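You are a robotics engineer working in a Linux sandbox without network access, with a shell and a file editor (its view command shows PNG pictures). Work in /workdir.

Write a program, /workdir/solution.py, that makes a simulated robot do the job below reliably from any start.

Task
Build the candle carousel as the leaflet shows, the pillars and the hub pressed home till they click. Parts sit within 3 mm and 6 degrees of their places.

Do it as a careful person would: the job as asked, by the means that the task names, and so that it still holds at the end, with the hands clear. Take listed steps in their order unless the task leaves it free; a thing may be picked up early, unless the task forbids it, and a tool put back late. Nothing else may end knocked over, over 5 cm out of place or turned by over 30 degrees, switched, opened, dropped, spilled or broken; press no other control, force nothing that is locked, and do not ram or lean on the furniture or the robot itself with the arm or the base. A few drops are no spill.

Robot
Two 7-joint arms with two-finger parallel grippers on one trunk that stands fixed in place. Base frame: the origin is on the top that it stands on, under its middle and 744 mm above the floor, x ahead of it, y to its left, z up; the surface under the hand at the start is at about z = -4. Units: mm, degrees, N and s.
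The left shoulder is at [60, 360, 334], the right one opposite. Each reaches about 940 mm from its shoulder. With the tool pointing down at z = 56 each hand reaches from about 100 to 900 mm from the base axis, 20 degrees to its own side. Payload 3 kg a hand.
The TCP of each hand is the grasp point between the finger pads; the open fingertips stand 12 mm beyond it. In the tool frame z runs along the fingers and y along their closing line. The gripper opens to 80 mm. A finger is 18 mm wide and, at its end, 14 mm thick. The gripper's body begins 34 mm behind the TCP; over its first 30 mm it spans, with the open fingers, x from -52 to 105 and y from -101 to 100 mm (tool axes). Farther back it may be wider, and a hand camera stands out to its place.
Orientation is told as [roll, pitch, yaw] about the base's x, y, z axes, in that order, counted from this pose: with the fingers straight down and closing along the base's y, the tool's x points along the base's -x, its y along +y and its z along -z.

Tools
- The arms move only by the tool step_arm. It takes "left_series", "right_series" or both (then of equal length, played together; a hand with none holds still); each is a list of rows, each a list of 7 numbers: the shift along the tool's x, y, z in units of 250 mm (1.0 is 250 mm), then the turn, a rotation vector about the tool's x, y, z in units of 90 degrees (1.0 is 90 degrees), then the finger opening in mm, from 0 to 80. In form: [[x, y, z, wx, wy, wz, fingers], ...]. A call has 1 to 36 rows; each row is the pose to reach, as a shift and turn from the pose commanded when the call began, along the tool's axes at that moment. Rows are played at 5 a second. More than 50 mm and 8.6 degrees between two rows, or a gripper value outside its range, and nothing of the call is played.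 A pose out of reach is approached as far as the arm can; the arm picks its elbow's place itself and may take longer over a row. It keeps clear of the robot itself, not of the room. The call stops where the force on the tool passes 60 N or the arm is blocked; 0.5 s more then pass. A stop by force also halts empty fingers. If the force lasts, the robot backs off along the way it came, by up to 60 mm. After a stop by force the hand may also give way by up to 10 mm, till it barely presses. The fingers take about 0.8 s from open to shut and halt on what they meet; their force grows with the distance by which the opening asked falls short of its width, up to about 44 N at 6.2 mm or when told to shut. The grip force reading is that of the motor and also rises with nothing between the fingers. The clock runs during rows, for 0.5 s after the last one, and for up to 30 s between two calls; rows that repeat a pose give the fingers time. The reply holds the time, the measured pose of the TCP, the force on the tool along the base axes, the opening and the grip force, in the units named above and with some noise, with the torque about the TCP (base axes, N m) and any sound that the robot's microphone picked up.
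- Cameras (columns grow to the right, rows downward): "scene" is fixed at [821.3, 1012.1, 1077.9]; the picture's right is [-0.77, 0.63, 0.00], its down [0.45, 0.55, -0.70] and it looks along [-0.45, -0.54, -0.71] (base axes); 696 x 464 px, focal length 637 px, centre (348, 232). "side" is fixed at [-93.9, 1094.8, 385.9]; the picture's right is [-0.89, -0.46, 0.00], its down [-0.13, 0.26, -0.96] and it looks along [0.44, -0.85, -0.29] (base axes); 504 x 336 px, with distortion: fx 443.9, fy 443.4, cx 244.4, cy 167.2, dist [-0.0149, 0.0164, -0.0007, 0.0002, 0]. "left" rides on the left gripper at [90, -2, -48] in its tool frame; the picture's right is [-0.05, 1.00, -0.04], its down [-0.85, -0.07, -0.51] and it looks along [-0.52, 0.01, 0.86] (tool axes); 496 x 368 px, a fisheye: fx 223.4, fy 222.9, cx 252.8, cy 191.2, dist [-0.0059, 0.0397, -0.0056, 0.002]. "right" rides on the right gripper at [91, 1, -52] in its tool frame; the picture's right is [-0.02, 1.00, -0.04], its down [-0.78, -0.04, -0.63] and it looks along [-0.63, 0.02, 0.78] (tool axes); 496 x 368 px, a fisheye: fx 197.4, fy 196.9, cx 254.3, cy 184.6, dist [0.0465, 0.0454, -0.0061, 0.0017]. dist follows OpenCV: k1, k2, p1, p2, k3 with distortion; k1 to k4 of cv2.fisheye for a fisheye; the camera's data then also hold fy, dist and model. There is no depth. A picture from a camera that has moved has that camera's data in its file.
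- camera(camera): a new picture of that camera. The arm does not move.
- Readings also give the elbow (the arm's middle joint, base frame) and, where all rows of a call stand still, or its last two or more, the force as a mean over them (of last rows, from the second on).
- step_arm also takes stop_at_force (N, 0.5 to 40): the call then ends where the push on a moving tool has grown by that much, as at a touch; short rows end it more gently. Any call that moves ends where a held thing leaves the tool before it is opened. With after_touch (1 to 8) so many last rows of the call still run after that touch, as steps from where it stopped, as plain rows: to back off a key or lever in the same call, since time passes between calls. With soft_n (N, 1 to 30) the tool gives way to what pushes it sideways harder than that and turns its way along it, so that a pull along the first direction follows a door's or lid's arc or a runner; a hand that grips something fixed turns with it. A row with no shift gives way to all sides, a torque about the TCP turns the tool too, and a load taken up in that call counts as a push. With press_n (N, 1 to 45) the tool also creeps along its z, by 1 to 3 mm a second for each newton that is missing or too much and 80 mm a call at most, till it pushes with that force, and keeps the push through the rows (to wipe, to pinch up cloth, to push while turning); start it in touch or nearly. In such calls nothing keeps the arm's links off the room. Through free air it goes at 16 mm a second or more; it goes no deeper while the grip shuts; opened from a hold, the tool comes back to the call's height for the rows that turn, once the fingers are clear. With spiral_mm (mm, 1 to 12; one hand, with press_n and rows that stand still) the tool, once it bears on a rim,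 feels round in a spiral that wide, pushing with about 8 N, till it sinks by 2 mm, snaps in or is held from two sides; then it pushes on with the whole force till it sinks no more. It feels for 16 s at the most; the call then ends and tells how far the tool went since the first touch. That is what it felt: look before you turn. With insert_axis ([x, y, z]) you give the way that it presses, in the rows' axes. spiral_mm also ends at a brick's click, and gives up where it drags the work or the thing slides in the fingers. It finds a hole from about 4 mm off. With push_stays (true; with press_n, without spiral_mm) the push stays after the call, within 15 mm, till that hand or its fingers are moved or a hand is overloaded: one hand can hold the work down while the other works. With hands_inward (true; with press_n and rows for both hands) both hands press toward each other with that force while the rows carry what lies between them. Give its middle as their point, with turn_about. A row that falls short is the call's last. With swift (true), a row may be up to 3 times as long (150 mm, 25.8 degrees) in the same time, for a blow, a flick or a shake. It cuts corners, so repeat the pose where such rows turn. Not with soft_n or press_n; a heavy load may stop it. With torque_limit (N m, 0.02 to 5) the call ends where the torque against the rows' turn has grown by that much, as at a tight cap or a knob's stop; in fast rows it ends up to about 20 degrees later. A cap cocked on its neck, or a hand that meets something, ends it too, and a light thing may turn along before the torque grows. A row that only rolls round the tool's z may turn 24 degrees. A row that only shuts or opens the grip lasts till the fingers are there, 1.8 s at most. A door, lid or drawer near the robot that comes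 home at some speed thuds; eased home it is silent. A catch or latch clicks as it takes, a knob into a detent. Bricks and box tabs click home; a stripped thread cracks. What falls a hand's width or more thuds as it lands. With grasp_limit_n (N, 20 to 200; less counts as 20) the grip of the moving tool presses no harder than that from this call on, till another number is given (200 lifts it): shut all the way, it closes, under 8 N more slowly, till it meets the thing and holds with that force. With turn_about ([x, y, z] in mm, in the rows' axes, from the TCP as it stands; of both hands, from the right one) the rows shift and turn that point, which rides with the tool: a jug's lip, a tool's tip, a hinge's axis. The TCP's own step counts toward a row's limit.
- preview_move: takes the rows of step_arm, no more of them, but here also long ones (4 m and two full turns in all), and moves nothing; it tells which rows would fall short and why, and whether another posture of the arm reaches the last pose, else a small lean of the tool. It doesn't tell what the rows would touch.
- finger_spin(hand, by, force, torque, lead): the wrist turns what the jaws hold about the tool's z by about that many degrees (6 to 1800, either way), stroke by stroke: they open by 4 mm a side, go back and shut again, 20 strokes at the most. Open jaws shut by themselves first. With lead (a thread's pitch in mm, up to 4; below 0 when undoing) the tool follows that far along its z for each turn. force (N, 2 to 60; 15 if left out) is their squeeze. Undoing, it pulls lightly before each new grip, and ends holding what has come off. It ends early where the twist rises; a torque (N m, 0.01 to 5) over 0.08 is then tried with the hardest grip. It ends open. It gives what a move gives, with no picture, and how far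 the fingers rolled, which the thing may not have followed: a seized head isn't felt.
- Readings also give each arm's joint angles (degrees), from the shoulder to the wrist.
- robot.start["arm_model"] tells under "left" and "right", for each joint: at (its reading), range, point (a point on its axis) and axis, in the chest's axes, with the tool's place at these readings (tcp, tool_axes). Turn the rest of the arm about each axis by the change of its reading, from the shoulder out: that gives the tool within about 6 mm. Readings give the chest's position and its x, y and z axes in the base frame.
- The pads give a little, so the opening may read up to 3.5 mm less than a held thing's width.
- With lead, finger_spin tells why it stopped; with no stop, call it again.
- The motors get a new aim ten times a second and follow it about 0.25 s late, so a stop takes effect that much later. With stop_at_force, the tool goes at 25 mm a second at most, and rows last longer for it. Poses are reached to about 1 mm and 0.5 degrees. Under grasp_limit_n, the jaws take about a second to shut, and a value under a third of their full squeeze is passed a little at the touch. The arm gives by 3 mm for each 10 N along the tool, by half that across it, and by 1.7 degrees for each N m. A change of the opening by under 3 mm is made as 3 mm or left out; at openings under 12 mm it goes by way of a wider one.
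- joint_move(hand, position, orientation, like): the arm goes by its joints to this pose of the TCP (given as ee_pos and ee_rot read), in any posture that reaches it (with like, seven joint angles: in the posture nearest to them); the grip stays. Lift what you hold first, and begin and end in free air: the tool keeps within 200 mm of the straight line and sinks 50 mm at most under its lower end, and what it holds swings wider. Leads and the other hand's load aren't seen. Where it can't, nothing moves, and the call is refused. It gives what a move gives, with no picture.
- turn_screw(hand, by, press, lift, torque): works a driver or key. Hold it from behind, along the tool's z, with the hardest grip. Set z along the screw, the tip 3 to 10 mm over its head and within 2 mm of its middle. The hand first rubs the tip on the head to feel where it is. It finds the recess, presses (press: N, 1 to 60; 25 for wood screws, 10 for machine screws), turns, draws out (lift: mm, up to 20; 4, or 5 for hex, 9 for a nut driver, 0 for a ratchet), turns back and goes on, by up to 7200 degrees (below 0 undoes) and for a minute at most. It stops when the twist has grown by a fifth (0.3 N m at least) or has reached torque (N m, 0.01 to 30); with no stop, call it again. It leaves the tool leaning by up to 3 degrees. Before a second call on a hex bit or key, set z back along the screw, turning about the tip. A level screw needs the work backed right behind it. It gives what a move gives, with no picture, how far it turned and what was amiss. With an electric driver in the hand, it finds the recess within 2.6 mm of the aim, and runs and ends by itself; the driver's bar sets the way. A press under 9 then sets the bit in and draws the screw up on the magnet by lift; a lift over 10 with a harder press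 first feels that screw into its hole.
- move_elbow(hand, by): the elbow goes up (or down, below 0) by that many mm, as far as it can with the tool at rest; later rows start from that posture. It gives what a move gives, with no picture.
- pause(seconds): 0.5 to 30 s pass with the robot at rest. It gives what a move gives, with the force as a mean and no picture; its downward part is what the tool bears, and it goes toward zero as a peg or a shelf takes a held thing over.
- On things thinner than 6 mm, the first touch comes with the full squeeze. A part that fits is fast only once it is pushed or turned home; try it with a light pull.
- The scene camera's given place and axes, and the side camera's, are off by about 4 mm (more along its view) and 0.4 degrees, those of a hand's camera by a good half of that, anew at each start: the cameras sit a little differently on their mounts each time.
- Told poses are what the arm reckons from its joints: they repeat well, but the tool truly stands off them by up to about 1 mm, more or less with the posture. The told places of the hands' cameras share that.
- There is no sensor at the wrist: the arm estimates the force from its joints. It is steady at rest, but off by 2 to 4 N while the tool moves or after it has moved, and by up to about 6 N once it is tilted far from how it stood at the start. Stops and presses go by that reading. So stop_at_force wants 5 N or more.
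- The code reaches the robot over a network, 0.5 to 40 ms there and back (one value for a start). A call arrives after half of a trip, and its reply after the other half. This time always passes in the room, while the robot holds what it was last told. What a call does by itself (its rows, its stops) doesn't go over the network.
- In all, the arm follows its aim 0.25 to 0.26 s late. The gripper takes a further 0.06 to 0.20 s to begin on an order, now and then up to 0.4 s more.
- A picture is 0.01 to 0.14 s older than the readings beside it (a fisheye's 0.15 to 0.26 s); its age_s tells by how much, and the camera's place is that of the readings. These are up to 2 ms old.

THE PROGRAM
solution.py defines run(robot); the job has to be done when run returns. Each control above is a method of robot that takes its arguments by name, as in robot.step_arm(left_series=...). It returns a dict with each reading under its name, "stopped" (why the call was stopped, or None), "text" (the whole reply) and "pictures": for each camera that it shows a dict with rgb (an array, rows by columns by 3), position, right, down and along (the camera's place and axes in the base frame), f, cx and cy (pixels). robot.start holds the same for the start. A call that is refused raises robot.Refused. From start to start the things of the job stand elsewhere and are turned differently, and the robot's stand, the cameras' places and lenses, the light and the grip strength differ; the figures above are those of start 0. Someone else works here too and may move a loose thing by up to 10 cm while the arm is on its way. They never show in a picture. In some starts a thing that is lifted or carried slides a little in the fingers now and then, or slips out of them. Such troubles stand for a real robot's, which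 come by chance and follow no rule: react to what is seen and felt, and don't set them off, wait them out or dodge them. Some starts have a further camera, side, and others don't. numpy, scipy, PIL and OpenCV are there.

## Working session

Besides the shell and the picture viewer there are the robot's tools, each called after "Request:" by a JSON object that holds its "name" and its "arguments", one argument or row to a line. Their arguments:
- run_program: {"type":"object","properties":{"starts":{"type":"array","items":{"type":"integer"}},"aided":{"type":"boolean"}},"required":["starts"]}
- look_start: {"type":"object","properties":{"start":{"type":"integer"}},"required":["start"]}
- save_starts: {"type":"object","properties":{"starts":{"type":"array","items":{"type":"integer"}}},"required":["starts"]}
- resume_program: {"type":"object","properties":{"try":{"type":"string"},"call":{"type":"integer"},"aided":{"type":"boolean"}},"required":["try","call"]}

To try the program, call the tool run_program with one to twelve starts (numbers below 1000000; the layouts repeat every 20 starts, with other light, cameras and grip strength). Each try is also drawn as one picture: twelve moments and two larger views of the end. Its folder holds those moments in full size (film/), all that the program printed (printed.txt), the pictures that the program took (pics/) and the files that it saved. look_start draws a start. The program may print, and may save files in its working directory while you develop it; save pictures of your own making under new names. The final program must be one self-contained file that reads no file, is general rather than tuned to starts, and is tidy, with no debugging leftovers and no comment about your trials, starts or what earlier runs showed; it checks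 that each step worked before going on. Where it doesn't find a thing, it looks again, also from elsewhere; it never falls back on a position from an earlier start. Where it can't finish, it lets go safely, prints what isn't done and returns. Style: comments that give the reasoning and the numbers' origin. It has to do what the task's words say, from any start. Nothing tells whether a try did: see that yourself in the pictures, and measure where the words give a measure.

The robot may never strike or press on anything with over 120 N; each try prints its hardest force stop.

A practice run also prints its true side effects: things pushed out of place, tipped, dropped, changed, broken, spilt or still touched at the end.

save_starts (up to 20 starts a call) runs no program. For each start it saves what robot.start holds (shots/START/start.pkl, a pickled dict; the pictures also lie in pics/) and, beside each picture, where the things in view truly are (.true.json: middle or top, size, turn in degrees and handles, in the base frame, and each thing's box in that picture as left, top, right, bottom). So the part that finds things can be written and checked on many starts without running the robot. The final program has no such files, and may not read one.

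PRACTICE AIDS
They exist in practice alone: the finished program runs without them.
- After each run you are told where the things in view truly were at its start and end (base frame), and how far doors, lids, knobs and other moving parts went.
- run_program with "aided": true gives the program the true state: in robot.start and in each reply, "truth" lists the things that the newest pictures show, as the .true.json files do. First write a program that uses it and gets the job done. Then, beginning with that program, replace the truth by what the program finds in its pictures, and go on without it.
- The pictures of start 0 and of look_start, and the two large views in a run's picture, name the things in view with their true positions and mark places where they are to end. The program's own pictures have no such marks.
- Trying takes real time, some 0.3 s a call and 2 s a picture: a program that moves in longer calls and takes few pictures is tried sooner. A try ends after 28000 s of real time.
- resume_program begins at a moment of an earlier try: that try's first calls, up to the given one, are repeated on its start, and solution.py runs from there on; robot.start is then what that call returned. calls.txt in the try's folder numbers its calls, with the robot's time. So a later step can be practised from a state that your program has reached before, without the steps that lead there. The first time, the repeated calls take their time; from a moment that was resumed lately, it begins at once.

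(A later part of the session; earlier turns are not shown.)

```bash
cd /workdir && wc -l src/*.py && cat src/k_build.py
```

```text
    14 src/a_head.py
   110 src/b_geom.py
    68 src/c_kin.py
   165 src/d_solid.py
   120 src/e_parts.py
   383 src/f_vision.py
   322 src/g_world.py
   348 src/h_arm.py
   323 src/i_plan.py
   140 src/j_survey.py
   507 src/k_build.py
  2500 total


# ---------------------------------------------------------------------------
# Building
# ---------------------------------------------------------------------------
# The leaflet's steps, in its order. A place is (part, what it goes on, radius, angle, height, depth of the fit).
STEPS = [
    [("spindle", "base", 0, 0, 22, 24)],
    [("disc", "base", 0, 0, 51.3, 185.7)],
    [(kind, "disc", PEG_RING, angle, 6.3, 10.2) for kind, (_, angle) in SPOTS.items()],
    [("candle", "base", CANDLE_RING, angle, 22.8, 15.2) for angle in (30, 150, 270)],
    [("pillar", "base", PILLAR_RING, angle, 24, 16) for angle in (90, 210, 330)],
    [("crown", "base", 0, 0, 189.8, 46.6)],
    [("hub", "crown", 0, 0, 32.5, 14.5)],
    [("vane", "hub", VANE_RING, angle, 21, 18.2) for angle in range(0, 360, 60)],
]
CLICKING = ("pillar", "hub")
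TIGHT = ("candle", *CLICKING)
HARDEST_PRESS = 50  # N; no fit needs more than 42, and the reading may be off by 6
CLICKS = {"click", "snap"}  # what the microphone may call it
ASIDE = {"disc": 110, "crown": 50, "hub": 50, "vane": 75}  # they hide their seats till they are moved this far
# The fits have about 0.6 mm of play, and the pictures err most along the camera's view.
PROBES = [(0, 0), (1.3, 0), (-1.3, 0), (0, 1.3), (0, -1.3), (2.6, 0), (-2.6, 0)]
PATIENCE = 15  # setbacks with one part before the job is given up

Source = namedtuple("Source", "grip posture pose seat local")


class Builder:
    def __init__(self, robot):
        self.world = World()
        self.arms = left, right = [Arm(robot, name, self.world) for name in ("left", "right")]
        left.other, right.other = right, left
        self.lookout = Lookout(self.world, self.arms)
        self.seats, self.flaws = {}, []
        self.arm, self.source = left, None  # the arm at work, and where it took its part from
        self.tray_way_back = None

    def open_seats(self, step):
        """The seats of a step that are still empty."""
        scale = self.world.scale
        for kind, owner, radius, angle, height, depth in step:
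            period = 120 if kind == "disc" else PERIODS.get(kind, 1)
            local = upright(polar(radius, angle, height) * scale, angle)
            self.seats.setdefault((kind, angle), Seat(kind, self.world.the(owner), local, depth * scale, period))
        seats = [self.seats[kind, angle] for kind, _, _, angle, _, _ in step]
        return [seat for seat in seats if all(thing.seat is not seat for thing in self.world.things)]

    def build(self):
        setbacks = fumbles = 0  # since a seat was filled, and since a part was gripped
        while (seats := next(filter(None, map(self.open_seats, STEPS)), None)) or self.tray_way_back:
            try:
                if self.arm.has_slid:
                    self.sight_held(self.arm.look())
                self.lookout.find_lost(self.arm)
                if fumbles % 4 == 3:
                    self.put_back()
                    raise Changed("it was put down, as a fresh grip may do better")
                if not seats:
                    self.return_tray()
                elif not self.free_vanes(seats) and self.advance(seats) in seats:
                    setbacks = 0
            except Failed as failure:
                kinds = " or ".join(sorted({seat.kind for seat in seats})) or "tray"
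                print(f"Setback with the {kinds}: {failure}")
                self.arm = self.arm.other if self.arm.other.held else self.arm
                setbacks, fumbles = setbacks + 1, fumbles + 1
                if setbacks > PATIENCE or isinstance(failure, Missing):
                    raise
            fumbles *= bool(self.arm.held)

    def free_vanes(self, seats):
        """Slides the tray outward once all vanes left on it are too near the shoulder; tells whether it did."""
        arm, vanes = self.arms[1], [thing for thing in self.world.on_tray() if thing.kind == "vane"]
        if seats[0].kind != "vane" or self.arm.held or self.tray_way_back or not 0 < len(vanes) < COUNTS["vane"]:
            return False
        if max(norm((vane.pose[:3, 3] - arm.chain.shoulder)[:2]) for vane in vanes) > EASY_REACH:
            return False
        path = plan_tray_path(self.world, arm, vanes)
        if path:
            self.slide_tray(path, [path[0], self.world.the("tray").pose])
        return bool(path)

    def return_tray(self):
        self.slide_tray(self.tray_way_back, None)

    def slide_tray(self, path, way_back):
        """Drags the tray by its rack through these poses."""
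        def level(T):
            return upright((*T[:2, 3], self.world.table), bearing(T[:3, 0]))

        def follow(T):
            for thing, place in places.items():
                thing.pose = level(T) @ place

        self.arm = arm = self.arms[1]
        tray = self.world.the("tray")
        stand = plan_tray_grip(self.world, arm, path)
        arm.other.park()
        self.take_hold(stand, RACK_GRIP)
        grasp = inverse(level(tray.pose)) @ arm.pose
        places = {thing: inverse(level(tray.pose)) @ thing.pose for thing in [tray, *self.world.on_tray()]}
        try:
            # It weighs about 4 N, so a push of 15 N means that it has met something.
            if any(arm.feel(level(T) @ grasp, force=15) > 15 for T in path):
                way_back = way_back or path[-1:]
                raise Failed("the tray met something")
        finally:
            self.tray_way_back = way_back
            follow(arm.pose @ inverse(grasp))
            arm.grip(RACK_GRIP.opening)
            arm.move(shifted(arm.pose, 90 * UP))
        follow(self.sight(tray, [arm.look()]).pose)

    def plan(self, arms, things, seats):
        """The move that takes one of these like parts to a seat, or else to a socket to be gripped anew there."""
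        world, part, kind = self.world, things[0], things[0].kind
        goals = [seat for seat in seats if seat.kind == kind]
        # The sockets are free till the pillars come.
        sockets = [pose(polar(PILLAR_RING, angle, 39.5) * world.scale) for angle in (90, 210, 330)]
        stages = [Seat(kind, world.the("base"), socket, 0, 60) for socket in sockets
                  if not any(np.allclose(socket, stage.local) for stage in part.stages)]
        if kind != "disc":
            move = plan_move(world, arms, things, goals, GRIPS[kind])
            direct = kind not in SPOTS or part.stages or (move.place and move.place.cost < 20)
        elif part.seat or (part.parent and self.source.grip is SIDE_GRIP):
            if (move := plan_move(world, arms, things, goals, [SIDE_GRIP])).cost > 35:
                goals[0].period = 6  # it spins freely, so the turn that the leaflet shows is only the first choice
                move = plan_move(world, arms, things, goals, [SIDE_GRIP])
            direct = move.cost < DETOUR + 10 or not part.seat
        else:  # on the tray it lies too low for the side grip
            move, direct = NO_MOVE, False
        detour = NO_MOVE if direct else plan_move(world, arms, things, stages, GRIPS[kind])
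        return detour if detour.place else move

    def next_pick(self, seats):
        moves = []
        for kind in sorted({seat.kind for seat in seats}):
            things = [thing for thing in self.world.all(kind) if thing.seat not in self.seats.values()]
            fallen = [thing for thing in things if not thing.seat and self.world.is_fallen(kind, thing.pose)]
            if (move := self.plan(self.arms, things, seats)).pick:
                moves.append(move)
            elif fallen and (move := plan_rescue(self.world, self.arms, fallen[0])).pick:
                return move
        if not moves:
            thing = (fallen or things)[0]
            thing.lost = thing.parent is None  # it may lie otherwise than was seen
            raise Failed("no hand can take it")
        # Of the figures, the one with the least room goes first, while the disc is still bare.
        return max(moves, key=lambda move: move.place.cost + move.cost - 3 * move.pick.cost)

    def next_for_held(self, seats):
        """Where the held part goes: to its seat or, if it is held by its foot, into the other hand."""
        arm, thing, move = self.arm, self.arm.held, NO_MOVE
        arm.other.park()
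        if not any(self.source.grip is grip for grip in FOOT_GRIPS[thing.kind]):
            move = self.plan([arm], [thing], seats)
        else:
            meetings = meeting_poses(arm)
            while not move.pick and (view := arm.look_from(meetings)):
                self.sight_held(view)
                move = self.plan([arm.other], [thing], seats)
        if move is NO_MOVE:
            self.put_back()
            raise Changed("it was put down, as this grip leads nowhere")
        return move

    def advance(self, seats):
        """Takes up the next part, or puts the held one in its seat; returns that part or that seat."""
        move = self.next_for_held(seats) if self.arm.held else self.next_pick(seats)
        stand = move.pick or move.place
        self.arm = stand.arm
        try:
            if not self.arm.other.held:
                self.arm.other.park()
            if move.pick:
                self.pick(stand, move.grip)
            else:
                self.place(stand)
        except Failed as failure:
            if not isinstance(failure, (Changed, Slipped)):
                self.world.failures.append(stand.tool)
                if move.pick and stand.subject.parent is None:
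                    stand.subject.lost = True
            raise
        return stand.subject

    def sight(self, thing, views):
        """Corrects the pose of a thing, after that of what it is mounted on."""
        if thing.seat:
            self.sight(thing.parent, views)
        if thing.seat or thing.kind == "base":
            seen = self.world.sight_mounted(thing, views)
        else:
            seen = self.world.sight_loose(thing.kind, views, thing.pose, [thing])
        if seen.agreement > (0.4 if thing.kind == "spindle" else 0.5):
            thing.pose = seen.pose
        elif seen.count > 100 or not (thing.seat or thing.kind == "base"):  # a held part may hide all of it
            if thing.seat and not thing.seat.depth:
                thing.attach(None)
            thing.lost = thing.parent is None
            raise Failed(f"the {thing.kind} does not show where it should be")
        return seen

    def sight_held(self, view, doubted=False):
        """Corrects the part's pose in the fingers."""
        arm, thing, taken = self.arm, self.arm.held, view.tool @ self.source.local
        views, others = [view], [*self.world.solids(), (view.hand, view.tool)]
        # Its errors are told at the TCP, with y along the closing line and z along the part.
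        about = view.tool @ pose(axes=turn((0, bearing(self.source.local[[2, 0], 2]), 0)))
        spin = {"disc": 8, "crown": 8, "hub": 8, "vane": 4}.get(thing.kind, 0)  # a round neck rolls as the pads shut

        def fit(guess, doubt):
            return Sighting([(thing.shape, np.eye(4))], views, guess, doubt, others, about)

        def merit(rival):
            """The pictures and the opening must both agree, and a pose gains nothing by being half hidden."""
            x, y, z = apply(inverse(view.tool) @ rival.pose, thing.shape.skin).T
            pinched = y[(np.abs(x) < 10) & (z > -9) & (z < 13)]
            misfit = not len(pinched) or not -2 < np.ptp(pinched) - arm.width < 6
            return 0.4 + (rival.agreement - 0.4) * min(1, (rival.count + 1) / (seen.count + 1)) - 0.2 * misfit

        def as_taken():
            """One view tells little along its own line, and the part's height was well known when it was taken."""
            sags = (0, -3, 3, -6, 6) if thing.kind == "vane" else (0,)  # under the weight of its blade
            return likeliest(fit(nudged(taken, vec(0, 0, 0, 0, sag, rolled), about), (1, 0.7, 0.4, 0.7, 1.5, spin))
                             for sag in sags for rolled in ((0, -12, 12) if thing.kind in THREADED else (0,)))

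        def as_slid():
            """It may have slid down or turned, but only between the flat pads."""
            down = view.tool[:3, :3] @ unit(-view.tool[2, :3] * (1, 0, 1))
            hunted = (hunt(thing.shape, views, shifted(taken, down * slide), (2.5, 0, 3, 0, 5, spin), about, others)
                      for slide in range(0, 37, 6))
            return max((fit(T, (2, 0.7, 2, 0.7, 3, spin)) for T in (taken, *hunted)), key=merit)

        seen, doubted = as_taken(), doubted or arm.has_slid
        if not doubted and (merit(seen) < 0.85 or norm((seen.pose - taken)[:3, 3]) > 2):
            doubted = merit(seen) < 0.6 or merit(as_slid()) > merit(seen) + 0.06
        if doubted:
            views += arm.other.look_across(thing.middle)
            seen = as_taken()
            if merit(slid := as_slid()) > merit(seen) + 0.08 / len(views) * (not arm.has_slid):
                seen, taken = slid, slid.pose
        arm.known_width = arm.width
        if seen.agreement < (0.4 if thing.kind == "spindle" else 0.5):
            raise Failed(f"the {thing.kind} does not show in the fingers as it was taken")
        self.source = self.source._replace(local=inverse(view.tool) @ taken)
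        thing.local, view.load[0] = inverse(view.tool) @ seen.pose, (thing.shape, seen.pose)
        return seen

    def take_hold(self, stand, grip):
        """Comes down on a thing, with a look from above, and shuts the fingers on it; returns the last view."""
        arm, thing = stand.arm, stand.subject
        arm.grip(grip.opening)
        arm.travel(stand.posture)
        views = [self.lookout.watch(arm)] + ([arm.other.look()] if arm.other.held else [])
        self.sight(thing, views)
        goal, above = stand.corrected(), arm.pose
        arm.move(shifted(goal, 0.7 * (above - stand.tool)[:3, 3]))
        try:
            free, lying = arm.force, lean_of(thing.pose) > 45
            short, push = arm.feel(goal), (arm.force - free)[2]
            if short > (max(stand.depth - 3, 5) if lying else 2):  # from a tray's rim the tips may still reach it
                raise Failed("the fingers touched something on their way down")
            if grounded := lying and (short > 1.2 or push > 4):  # they would drag the tray as they shut
                arm.move(shifted(arm.pose, UP * (1.5 + 0.3 * max(push, 0))))
            views.append(arm.look())
            self.sight(thing, views)
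            goal = stand.corrected()
            if lying:
                goal[2, 3] = max(goal[2, 3], arm.pose[2, 3] - (not grounded))
            arm.settle(goal)
            arm.grip(0, grasp_limit_n=20 if thing.kind in SPOTS else 200)  # a hard grip squeezes a taper out
            # Under the full squeeze the pads give by up to 3.5 mm.
            if not -5 < arm.width - grip.width * self.world.scale < 2 or arm.width < 2:
                raise Failed(f"the fingers shut to {arm.width:.1f} mm")
        except Failed:
            arm.grip(grip.opening)
            arm.move(above)
            raise
        return views[-1]

    def pick(self, stand, grip):
        arm, giver, thing = stand.arm, stand.arm.other, stand.subject
        before = self.take_hold(stand, grip)
        self.source = Source(grip, stand.posture, thing.pose, thing.seat, inverse(arm.pose) @ thing.pose)
        handed, way_out = giver.held, thing.pose[:3, 2] if lean_of(thing.pose) < 7 else UP
        thing.attach(arm)
        arm.known_width = arm.width
        if handed:
            self.source = self.source._replace(posture=None, pose=pose(thing.pose[:3, 3]))
            giver.grip(giver.width + 10)
            giver.move(giver.pose @ pose((0, 0, -HAND_GAP)), 80)
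        elif thing.kind in RACKED:
            arm.move(shifted(arm.pose, way_out * 30), 25)
            if way_out is not UP and self.world.rack_has_risen(thing, self.source.pose, before, arm.look()):
                self.put_back()
                raise Failed("it jammed in its hole")
        else:
            arm.move(shifted(arm.pose, way_out * 8), 50)

    def put_back(self):
        """Sets the held part down: where it stood or, if it had fallen, where there is more room."""
        arm, thing, source = self.arm, self.arm.held, self.source
        fallen = not source.seat and self.world.is_fallen(thing.kind, source.pose)
        rest = fallen and plan_rest(self.world, arm, source.pose).place
        if not rest and source.posture is None:
            raise Failed("there is no room to put it down")
        arm.other.park()
        if rest or norm((thing.pose - source.pose)[:2, 3]) > 10:
            arm.travel((rest or source).posture)
        above = arm.pose
        if thing.kind in RACKED and not fallen:
            self.enter(arm, shifted(source.pose, UP * 27), shifted(source.pose, -UP))
        else:
            goal = rest.tool if rest else source.pose @ inverse(thing.local)
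            arm.settle(shifted(goal, 12 * UP))
            arm.feel(shifted(goal, -2 * UP), 15)
        thing.attach(source.seat and source.seat.owner, source.seat)
        if not fallen:
            thing.pose = source.pose
        arm.grip(arm.width + 16)
        arm.move(above)
        thing.lost = fallen  # it may roll

    @staticmethod
    def enter(arm, outside, inside):
        """Lowers the held part from one pose toward another; where it meets a rim, it tries a little aside."""
        thing = arm.held
        for ahead, aside in PROBES:
            probe = turn(UP * (bearing(arm.pose[:3, 1]) - 90)) @ (ahead, aside, 0)
            arm.settle(shifted(outside, probe), thing.local)
            arm.feel(shifted(inside, probe) @ inverse(thing.local), 12)
            if (outside - thing.pose)[2, 3] > min(7, (outside - inside)[2, 3] - 4):
                return
        arm.move(shifted(arm.pose, 15 * UP), 50)
        raise Failed("it found no way in")

    def place(self, stand):
        arm, seat, thing = stand.arm, stand.subject, stand.arm.held
        spun = stand.grasp @ thing.local  # the part's turn in its seat
        threaded = thing.kind in THREADED and seat.depth > 0
        spindle = self.world.the("spindle")

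        def over(height, share=0):
            """The part's pose over its seat; by share it follows the lean of the spindle's tip."""
            tip = apply(spindle.pose, UP * spindle.shape.skin[:, 2].max())
            return shifted(seat.pose @ pose(UP * height) @ spun, share * (tip - seat.pose[:3, 3]) * (1, 1, 0))

        try:
            arm.travel(stand.posture)
            views = [self.lookout.watch(arm)]
            self.sight_held(views[0])
            if thing.kind in ("disc", "hub"):  # they spin freely, so the hand keeps its turn however they have rolled
                spun = upright((0, 0, 0), bearing((stand.grasp @ thing.local)[:3, 0]))
            if thing.kind in ASIDE and seat.depth:
                views += arm.look_past(ASIDE[thing.kind])
            self.sight(seat.owner, views)
            if threaded:
                self.sight(spindle, views)
            stand.confirm(over(0) @ inverse(thing.local))
            arm.settle(over(seat.depth + 8, threaded), thing.local)
            views.append(arm.look())
            self.sight_held(views[-1])
            if not threaded:
                self.sight(seat.owner, views)
            self.insert(seat, over, threaded)
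        except Slipped as failure:
            if norm((thing.pose - seat.pose)[:2, 3]) > 10:
                raise
            print(f"Setback: {failure}")  # from so near it may well have dropped into its seat
        unpressed, thing.lost = thing.lost and thing.kind in TIGHT, False
        thing.stages = [] if seat.depth else [*thing.stages, seat]
        thing.attach(seat.owner, seat)
        thing.pose = over(0) @ pose(axes=turn((0, 2 * (thing.kind == "vane"), 0)))  # a vane droops in its hole
        arm.grip(arm.width + (9 if thing.kind in ("vane", *SPOTS) else 16))
        for goal in [shifted(arm.pose, shift) for shift in stand.retreat]:
            arm.move(goal)
        views = [arm.look()]
        self.check(thing, views, unpressed)
        if thing.kind in ("spindle", "disc", *SPOTS) and seat.depth:  # its lean follows the load
            self.sight(spindle, views)

    def insert(self, seat, over, threaded):
        """Takes the held part from just over its seat all the way in, or back up."""
        arm, thing = self.arm, self.arm.held
        above, arm.heard = arm.pose, set()
        if threaded and thing.kind != "hub":
            self.enter(arm, over(seat.depth + 2.5, 1), over(seat.depth - 22, 1))
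            # Once the tip is through, the part stands the spindle upright.
            for height, speed in ((seat.depth - 24, 12), (15, 25)):
                if arm.feel(over(height) @ inverse(thing.local), speed) > 3:
                    arm.move(above, 50)
                    raise Failed("it caught on the spindle")
            self.enter(arm, over(14), over(-1.5))
        else:
            self.enter(arm, over(seat.depth + 2.5, threaded), over(-1.5))
        if seat.height_of(thing) < seat.depth - 3 and (thing.kind in TIGHT or seat.height_of(thing) > 1.5):
            self.press(arm, seat)
        if arm.heard & CLICKS or thing.kind == "spindle":  # once in its bearing, that sinks by its own weight
            return
        if seat.height_of(thing) > 2.5:  # it is wedged, or it is home and has slid in the fingers
            self.sight_held(arm.look(), doubted=True)
            self.rock(seat, over)
        if (short := seat.height_of(thing)) > 2.5:
            arm.move(above, 50)
            raise Failed(f"it stopped {short:.1f} mm above its place")
        if thing.kind in CLICKING and not arm.heard & CLICKS:
            self.flaws.append(f"a {thing.kind} was pressed with {HARDEST_PRESS} N, but no click was heard")

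    def rock(self, seat, over):
        """Leans a wedged part to each side in turn and pushes on; pulled out, it would lift what it sticks in."""
        arm, thing = self.arm, self.arm.held
        for lean in [(0, 0)] if thing.kind in TIGHT else [(0, 0), (0, 2.5), (0, -2.5), (2, 0), (-2, 0), (0, 0)]:
            height = seat.height_of(thing)
            if not 2 < height < min(seat.depth - 3, 20) or arm.heard & CLICKS:
                return
            leaning = over(height + 1) @ pose(axes=turn((*lean, 0))) @ inverse(thing.local)
            arm.line(leaning, 12)
            arm.feel(shifted(leaning, -UP * (height + 2.5)), 12)
            if thing.kind in TIGHT or seat.height_of(thing) > 1.5:
                self.press(arm, seat)

    def sits_right(self, thing, views, least):
        """Whether the views show a mounted part within the task's 3 mm and 6 degrees, and that sighting."""
        self.sight(thing.parent, views)
        seen = self.world.sight_mounted(thing, views)
        off = inverse(thing.seat.pose) @ seen.pose
        return seen.agreement > least and norm(off[:3, 3]) < 3 and lean_of(off) < 6, seen

    def check(self, thing, views, unpressed):
        """A part that isn't fast in its seat, not even as seen from other sides, is to be taken up again."""
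        right, seen = self.sits_right(thing, views, 0.65)
        if not right:
            right, seen = self.sits_right(thing, views + self.arm.look_around(thing.middle, 170), 0.45)
        shows = seen.agreement > 0.45
        if not unpressed and (right or (shows and not thing.seat.depth)):
            return
        if not unpressed and (thing.kind in CLICKING or (shows and thing.kind in THREADED)):
            self.flaws.append(f"a {thing.kind} does not show right in its place")  # pulling at it would lift the rest
        elif shows:
            owner = thing.seat.owner
            thing.pose, thing.seat = seen.pose, Seat(thing.kind, owner, inverse(owner.pose) @ seen.pose, 0, 360)
            raise Failed("it does not sit right")
        else:
            thing.attach(None)
            thing.lost = True
            raise Failed("it has not stayed in its place")

    def press(self, arm, seat):
        """Presses the held part home. The arm gives way, so that a step of 3 mm adds only some 7 N."""
        thing, start, rest, aim = arm.held, arm.pose, arm.force, arm.pose
        most = HARDEST_PRESS if thing.kind in TIGHT else 14
        for _ in range(16):
            # Each step also undoes the arm's giving way sideways, which would tilt the part.
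            before, goal = arm.pose, pose((*start[:2, 3], arm.pose[2, 3] - 3), start[:3, :3])
            if arm.heard & CLICKS:
                break
            if arm.line(goal)["stopped"]:
                return  # the robot has backed off by itself
            aim, force = aim @ inverse(before) @ goal, norm(arm.force - rest)
            # On its floor it stops the hand, or from some 20 N on it slides in the fingers.
            on_its_floor = seat.height_of(thing) < (0.7 if force > 16 and (before - arm.pose)[2, 3] < 0.4 else -3)
            if force > most or (on_its_floor and thing.kind not in CLICKING):
                break
        arm.line(arm.pose @ inverse(aim) @ arm.pose)  # the aim comes back to where the tool is

    def let_go(self):
        """Opens the hand only once its part bears on something: its old place, or else whatever is below."""
        try:
            self.put_back()
        except Failed:
            if self.arm.held:
                drop = self.arm.held.skin[:, 2].min() - self.world.table
                self.arm.feel(shifted(self.arm.pose, -UP * drop))
                self.arm.held.attach(None)
                self.arm.grip(self.arm.width + 16)

    def park(self):
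        self.arm.park()
        self.arm.other.park()

    def finish(self):
        """Leaves the hands empty and clear, and tells what isn't done."""
        for step, due in ((self.let_go, self.arm.held), (self.return_tray, self.tray_way_back), (self.park, True)):
            try:
                if due:
                    step()
            except Failed as failure:
                self.flaws.append(str(failure))
        done = [key for key, seat in self.seats.items() if any(thing.seat is seat for thing in self.world.things)]
        left = [kind for step in STEPS for kind, _, _, angle, _, _ in step if (kind, angle) not in done]
        if any(hub.seat and lean_of(hub.pose) > 3.5 for hub in self.world.all("hub")):  # the crown holds it to 1 degree
            self.flaws.append("the spindle leans, as if it had left its bearing")
        if left:
            self.flaws.append("not mounted: " + ", ".join(left))
        print("Not done: " + "; ".join(self.flaws) if self.flaws else "The carousel is built.")


def run(robot):
    builder = Builder(robot)
    try:
        builder.lookout.survey()
        builder.build()
    except Exception as failure:  # whatever went wrong, the hands are to let go and leave
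        builder.flaws.append(str(failure) if isinstance(failure, Failed) else repr(failure))
    builder.finish()
```

View /workdir/v/a.png

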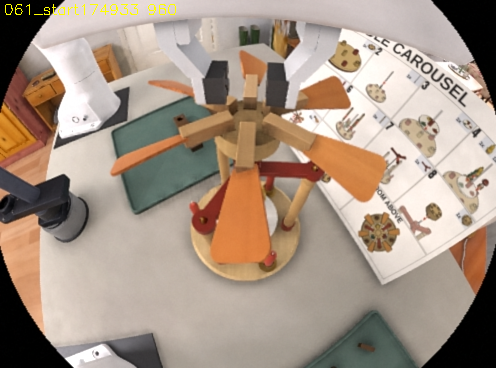

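```bash
cd /workdir && cat dev/build.py && awk 'length>120{print FILENAME": "FNR}' src/*.py; cat src/a_head.py src/b_geom.py src/c_kin.py src/d_solid.py
```

```text
"build.py [final] [stop=kind] [resume=run:call]"
import sys,glob,pickle,base64
o=dict(a.split('=') if '=' in a else (a,1) for a in sys.argv[1:])
src='\n\n\n'.join(open(f).read().strip('\n') for f in sorted(glob.glob('/workdir/src/*.py')))+'\n'
if 'final' not in o:
    R=None
    if 'resume' in o:
        r,n=o['resume'].split(':'); R=(int(n),base64.b64encode(pickle.load(open(f'/workdir/runs/{r}/snaps.pkl','rb'))[int(n)]).decode())
    src+=open('/workdir/dev/hooks.py').read()+f"STOP_AT={o.get('stop')!r}\nRESUME={R!r}\n"
    if 'extra' in o: src+=open(o['extra']).read()
compile(src,'s','exec'); open(o.get('out','/workdir/solution.py'),'w').write(src); print(len(src.split('\n')),'lines')
"""Builds the candle carousel of the leaflet with two arms and their hand cameras."""
import re
from collections import namedtuple
from copy import copy
from functools import cached_property
from itertools import product

import cv2
import numpy as np
from scipy import ndimage
from scipy.spatial import ConvexHull
from scipy.spatial.distance import cdist
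from scipy.spatial.transform import Rotation


# ---------------------------------------------------------------------------
# Poses: 4 x 4 matrices, lengths in mm, angles in degrees
# ---------------------------------------------------------------------------
UP = np.array([0.0, 0.0, 1.0])
FINGERS_DOWN = np.diag([-1.0, 1.0, -1.0])  # the tool's axes at roll = pitch = yaw = 0


class Failed(Exception):
    """A step did not work; the text says what was seen or felt."""


class Missing(Failed):
    """A thing was sought all over the table in vain."""


class Refused(Failed):
    """The robot did not take a call."""


class Changed(Failed):
    """Things are no longer as they were planned with."""


class Slipped(Failed):
    """The part has left the fingers."""


def vec(*values):
    return np.array(values, float)


def norm(v):
    return np.linalg.norm(v, axis=-1)


def unit(v):
    return v / np.maximum(norm(v), 1e-9)[..., None]


def wrap(angle, period=360.0):
    return (angle + period / 2) % period - period / 2


def polar(radius, angle, z=0.0):
    return vec(radius * np.cos(np.radians(angle)), radius * np.sin(np.radians(angle)), z)


def bearing(v):
    return np.degrees(np.arctan2(v[1], v[0]))


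def angle_between(a, b):
    return np.degrees(np.arccos(np.clip(unit(a) @ unit(b), -1, 1)))


def turn(rotvec):
    return cv2.Rodrigues(np.radians(np.asarray(rotvec, float)))[0]


def turn_of(matrix):
    return Rotation.from_matrix(matrix).as_rotvec(degrees=True)


def turn_onto(a, b):
    """The smallest rotation that takes direction a to direction b."""
    return turn(unit(np.cross(a, b)) * angle_between(a, b))


def pose(position=(0, 0, 0), axes=None):
    T = np.eye(4)
    T[:3, 3] = position
    if axes is not None:
        T[:3, :3] = axes
    return T


def upright(position, yaw=0.0):
    return pose(position, turn(UP * yaw))


def inverse(T):
    return pose(-T[:3, :3].T @ T[:3, 3], T[:3, :3].T)


def apply(T, points):
    return np.asarray(points, float) @ T[:3, :3].T + T[:3, 3]


def shifted(T, by):
    return pose(T[:3, 3] + by, T[:3, :3])


def between(A, B, share):
    """The pose that share of the straight way from A to B."""
    rotvec = turn_of(A[:3, :3].T @ B[:3, :3])
    return pose(A[:3, 3] + share * (B[:3, 3] - A[:3, 3]), A[:3, :3] @ turn(share * rotvec))


def lean_of(T):
    return angle_between(T[:3, 2], UP)


def tool_axes(yaw, tilt=0.0):
    """Fingers down, tilted about their closing line (above 0 the camera rises), then yawed.

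    At yaw 0 the camera is on the robot's side of the fingers.
    """
    return turn(UP * yaw) @ turn((0, tilt, 0)) @ FINGERS_DOWN


class Chain:
    """An arm's kinematics, from robot.start["arm_model"]; it serves to choose postures."""

    def __init__(self, model, chest):
        self.zero = np.array(model["at"], float)
        self.low, self.high = np.array(model["range"], float).T
        self.points = apply(chest, model["point"])
        self.axes = unit(np.array(model["axis"], float) @ chest[:3, :3].T)
        tool = Rotation.from_matrix(np.array(model["tool_axes"], float).T).as_matrix()
        self.tool = chest @ pose(model["tcp"], tool)
        self.shoulder = self.points[0]

    def forward(self, joints):
        """The tool's pose, and a point on each joint's axis with that axis."""
        R, t = np.eye(3), np.zeros(3)
        points, axes = np.empty((7, 3)), np.empty((7, 3))
        for i, change in enumerate(joints - self.zero):
            points[i], axes[i] = R @ self.points[i] + t, R @ self.axes[i]
            R = R @ turn(self.axes[i] * change)
            t = points[i] - R @ self.points[i]
        return pose(t, R) @ self.tool, points, axes

    def is_easy(self, joints):
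        """Whether every joint has some degrees left; nearer to a limit the robot swings its elbow out."""
        return joints is not None and np.minimum(joints - self.low, self.high - joints).min() > 2.5

    def solve(self, goal, seed, tidying=0):
        """Joints near seed that reach goal, or None.

        For the first tidying steps the spare freedom raises the elbow (third joint to 0) and avoids limits.
        """
        joints = np.array(seed, float)
        for step in range(tidying + 30):
            T, points, axes = self.forward(joints)
            # 300 mm of shift count like one radian of turn.
            miss = np.r_[(goal[:3, 3] - T[:3, 3]) / 300, cv2.Rodrigues(goal[:3, :3] @ T[:3, :3].T)[0].ravel()]
            if step > tidying and norm(miss) < 0.002:
                return joints
            J = np.vstack([np.cross(axes, T[:3, 3] - points).T / 300, axes.T])
            back = J.T @ np.linalg.inv(J @ J.T + 0.002 * np.eye(6))
            change = np.degrees(back @ miss)
            if step < tidying:
                wish = np.clip(joints, self.low + 20, self.high - 20) - joints
                wish[2] = -0.4 * joints[2]
                change += wish - back @ (J @ wish)
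            change *= min(1.0, 25 / max(np.abs(change).max(), 1e-9))
            joints = np.clip(joints + change, self.low + 1, self.high - 1)
        return None

    def postures(self, goal):
        """The distinct elbow-up postures that reach goal, the least twisted forearm first."""
        found = []
        heading = bearing(goal[:3, 3] - 200 * goal[:3, 2] - self.shoulder) * self.axes[0, 2]
        for twist in (0, 100, -100):
            seed = vec(heading, 0, 0, 130, twist, 60, -45)
            # The last joint only rolls the tool, so its seed follows from the roll that is missing.
            T, _, axes = self.forward(seed)
            x_axis = turn_onto(goal[:3, 2], T[:3, 2]) @ goal[:3, 0]
            seed[6] += np.degrees(np.arctan2(np.cross(T[:3, 0], x_axis) @ axes[6], T[:3, 0] @ x_axis))
            joints = self.solve(goal, seed, tidying=14)
            # With a straight wrist and a twisted forearm the arm can hardly lift the tool.
            if not self.is_easy(joints) or abs(joints[2]) > 20 or (joints[5] < 8 and abs(joints[4]) > 30):
                continue
            if all(norm(joints - other) > 40 for other in found):
                found.append(joints)
        return sorted(found, key=lambda joints: abs(joints[4]))


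# ---------------------------------------------------------------------------
# Shapes: the same solids give outlines to the cameras and clearances to the planner
# ---------------------------------------------------------------------------
# A colour is the point (ln(red / green), ln(blue / green)) of a balanced picture; it hardly moves with
# shading or exposure. A paint is a sector of that plane, which holds some 90% of its pixels:
# (direction, half angle, least and greatest distance from grey).
PAINTS = {
    "red": (-5, 28, 0.4, 3),
    "wood": (-59, 18, 0.2, 0.6),
    "brass": (-68, 16, 0.4, 3),
    "yellow": (-76, 13, 0.5, 3),
    "orange": (-46, 25, 0.35, 1.2),
    "green": (-138, 14, 0.35, 3),
    "tray": (-170, 18, 0.15, 0.6),
    "brown": (-34, 23, 0.15, 0.55),
    "print": (-40, 35, 0.15, 3),
    "steel": (0, 180, 1e-3, 0.35),
    "white": (0, 180, 1e-3, 0.13),
    "dark": (0, 180, 1e-3, 3),
}
PAINT = {name: index for index, name in enumerate(PAINTS)}
PAINT_TABLE = np.array(list(PAINTS.values()))


def turned(paint, profile, at=(0, 0)):
    """Cone frustums about an upright axis, from (radius, height) pairs that rise."""
    return [("cone", (at[0], at[1], r0, z0, r1, z1, PAINT[paint]))
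            for (r0, z0), (r1, z1) in zip(profile, profile[1:]) if z1 > z0]


def rod(paint, radius, z0, z1, at=(0, 0)):
    return turned(paint, [(radius, z0), (radius, z1)], at)


def hull(paint, corners):
    return [("hull", (np.array(corners, float), PAINT[paint]))]


def box(paint, xs, ys, zs, frame=np.eye(4)):
    return hull(paint, apply(frame, [(x, y, z) for x in xs for y in ys for z in zs]))


def spread(a, b, spacing):
    """Points between a and b, the ends left out, and the line's direction at each."""
    count = max(1, int(round(norm(b - a) / spacing)))
    return a + np.outer((np.arange(count) + 0.5) / count, b - a), np.tile(unit(b - a), (count, 1))


class Shape:
    """A union of painted frustums and convex hulls."""

    def __init__(self, solids, scale=1.0):
        self.scale = scale
        self.cones = np.array([data for kind, data in solids if kind == "cone"], float).reshape(-1, 7)
        self.cones[:, :6] *= scale
        self.hulls, self.edges = [], []
        self.core = [spot for cone in self.cones for spot in self._core(*cone)]  # (point, paint) well inside
        for corners, paint in (data for kind, data in solids if kind == "hull"):
            mesh = ConvexHull(corners * scale)
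            self.core += [(0.4 * mesh.points.mean(0) + 0.6 * corner, paint) for corner in mesh.points[::3]]
            self.hulls.append((np.unique(mesh.equations.round(5), axis=0), paint))
            for face, others in enumerate(mesh.neighbors):
                for k, other in enumerate(others):
                    if face < other and mesh.equations[face, :3] @ mesh.equations[other, :3] < 0.999:
                        self.edges.append(mesh.points[np.delete(mesh.simplices[face], k)])
        self.rims = np.unique(np.vstack([self.cones[:, :4], self.cones[:, [0, 1, 4, 5]]]), axis=0)
        self.skin = self._skin()
        self.middle = (self.skin.min(0) + self.skin.max(0)) / 2
        self.radius = norm(self.skin - self.middle).max() + 3

    @staticmethod
    def _core(x, y, r0, z0, r1, z1, paint):
        if r1 > 20 or z1 - z0 < 0.5:
            return [(vec(x, y, 0) + polar(r1 - 5, angle, z1), int(paint)) for angle in range(0, 360, 60)]
        return [(point, int(paint)) for point in spread(vec(x, y, z0), vec(x, y, z1), 15)[0]]

    @staticmethod
    def _ring(x, y, radius, z, spacing):
        count = 2 * max(3, int(np.pi * radius / spacing))
        angle = np.arange(count) * 2 * np.pi / count
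        c, s = np.cos(angle), np.sin(angle)
        return np.c_[x + radius * c, y + radius * s, z + 0 * c], np.c_[-s, c, 0 * c]

    def _skin(self):
        """Points about 6 mm apart on the edges and the round walls."""
        points = [np.vstack([a, b, spread(a, b, 6)[0]]) for a, b in self.edges]
        for x, y, r0, z0, r1, z1, _ in self.cones:
            for share in np.linspace(0, 1, 2 + int((z1 - z0) / 6)):
                points.append(self._ring(x, y, r0 + share * (r1 - r0), z0 + share * (z1 - z0), 6)[0])
        points = np.vstack(points)
        return points[np.unique(np.round(points / 2.5), axis=0, return_index=True)[1]]

    @cached_property
    def rests(self):
        """The directions, at least 20 degrees apart, that point down when the shape has come to rest on a floor."""
        points, found = self.skin - self.skin.mean(0), []
        planes = ConvexHull(points).equations
        around = np.array([turn(polar(tip, angle)) @ UP for tip in (4, 15) for angle in range(0, 360, 30)])
        for plane in planes[np.argsort(-planes[:, 3])]:
            down, height = plane[:3], -plane[3]
            # It rests where no small turn would lower its middle.
            lowest = (points @ turn_onto(UP, down + 1e-6) @ around.T).max(0).min()
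            if lowest > height - 0.2 and all(down @ other < 0.94 for other in found):
                found.append(down)
        return found

    def creases(self, eye, spacing):
        """Points and tangents of all lines that may be an outline as seen from eye."""
        lines = [spread(a, b, spacing) for a, b in self.edges]
        lines += [self._ring(*rim, spacing) for rim in self.rims]
        for x, y, r0, z0, r1, z1, _ in self.cones:
            away = eye - vec(x, y, 0)
            cosine = (r0 + (r1 - r0) * (eye[2] - z0) / (z1 - z0)) / max(norm(away[:2]), 1e-6)
            if abs(cosine) < 1 and z1 - z0 > 1:
                for side in (-1, 1):
                    angle = bearing(away) + side * np.degrees(np.arccos(cosine))
                    a, b = vec(x, y, 0) + polar(r0, angle, z0), vec(x, y, 0) + polar(r1, angle, z1)
                    shortening = norm(np.cross(unit(b - a), unit(a - eye)))
                    lines.append(spread(a, b, spacing / max(shortening, 0.1)))
        return np.vstack([line[0] for line in lines]), np.vstack([line[1] for line in lines])

    def cast(self, eye, rays):
        """How far each ray from eye goes till it meets the shape (inf if never), and the paint there."""
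        depths, paints = [], []
        with np.errstate(all="ignore"):
            if len(self.cones):
                x, y, r0, z0, r1, z1, paint = self.cones.T[:, :, None]
                slope = (r1 - r0) / (z1 - z0)
                ox, oy, radius = eye[0] - x, eye[1] - y, r0 + slope * (eye[2] - z0)
                dx, dy, dz = rays.T
                a = dx * dx + dy * dy - (slope * dz) ** 2
                b = ox * dx + oy * dy - radius * slope * dz
                c = ox * ox + oy * oy - radius * radius
                ends = (z0 - eye[2]) / dz, (z1 - eye[2]) / dz
                enter, leave = np.maximum(np.minimum(*ends), 0), np.maximum(*ends)
                depth = np.where(((a * enter + 2 * b) * enter + c <= 0) & (leave > 0), enter, np.inf)
                for sign in (-1, 1):
                    wall = (-b + sign * np.sqrt(b * b - a * c)) / a
                    depth = np.where((wall > enter) & (wall < leave) & (wall < depth), wall, depth)
                depths += list(depth)
                paints += list(paint[:, 0])
            for planes, paint in self.hulls:
                facing = planes[:, :3] @ rays.T
                reach = -(planes[:, :3] @ eye + planes[:, 3])[:, None] / facing
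                enter = np.where(facing < 0, reach, 0).max(0)
                leave = np.where(facing >= 0, reach, np.inf).min(0)
                depths.append(np.where(enter < leave, enter, np.inf))
                paints.append(paint)
        depths = np.array(depths)
        return depths.min(0), np.array(paints, int)[depths.argmin(0)]

    def distance(self, points):
        """A lower bound of the points' distances from the shape; below 0 inside."""
        best = np.full(len(points), np.inf)
        for planes, _ in self.hulls:
            best = np.minimum(best, (planes[:, :3] @ points.T + planes[:, 3:]).max(0))
        for x, y, r0, z0, r1, z1, _ in self.cones:
            radial = np.hypot(points[:, 0] - x, points[:, 1] - y) - max(r0, r1)
            best = np.minimum(best, np.maximum(radial, np.maximum(z0 - points[:, 2], points[:, 2] - z1)))
        return best

    def clearance(self, other, T):
        """How far another shape, at T in this one's frame, stays from it."""
        return min(self.distance(apply(T, other.skin)).min(), other.distance(apply(inverse(T), self.skin)).min())
```

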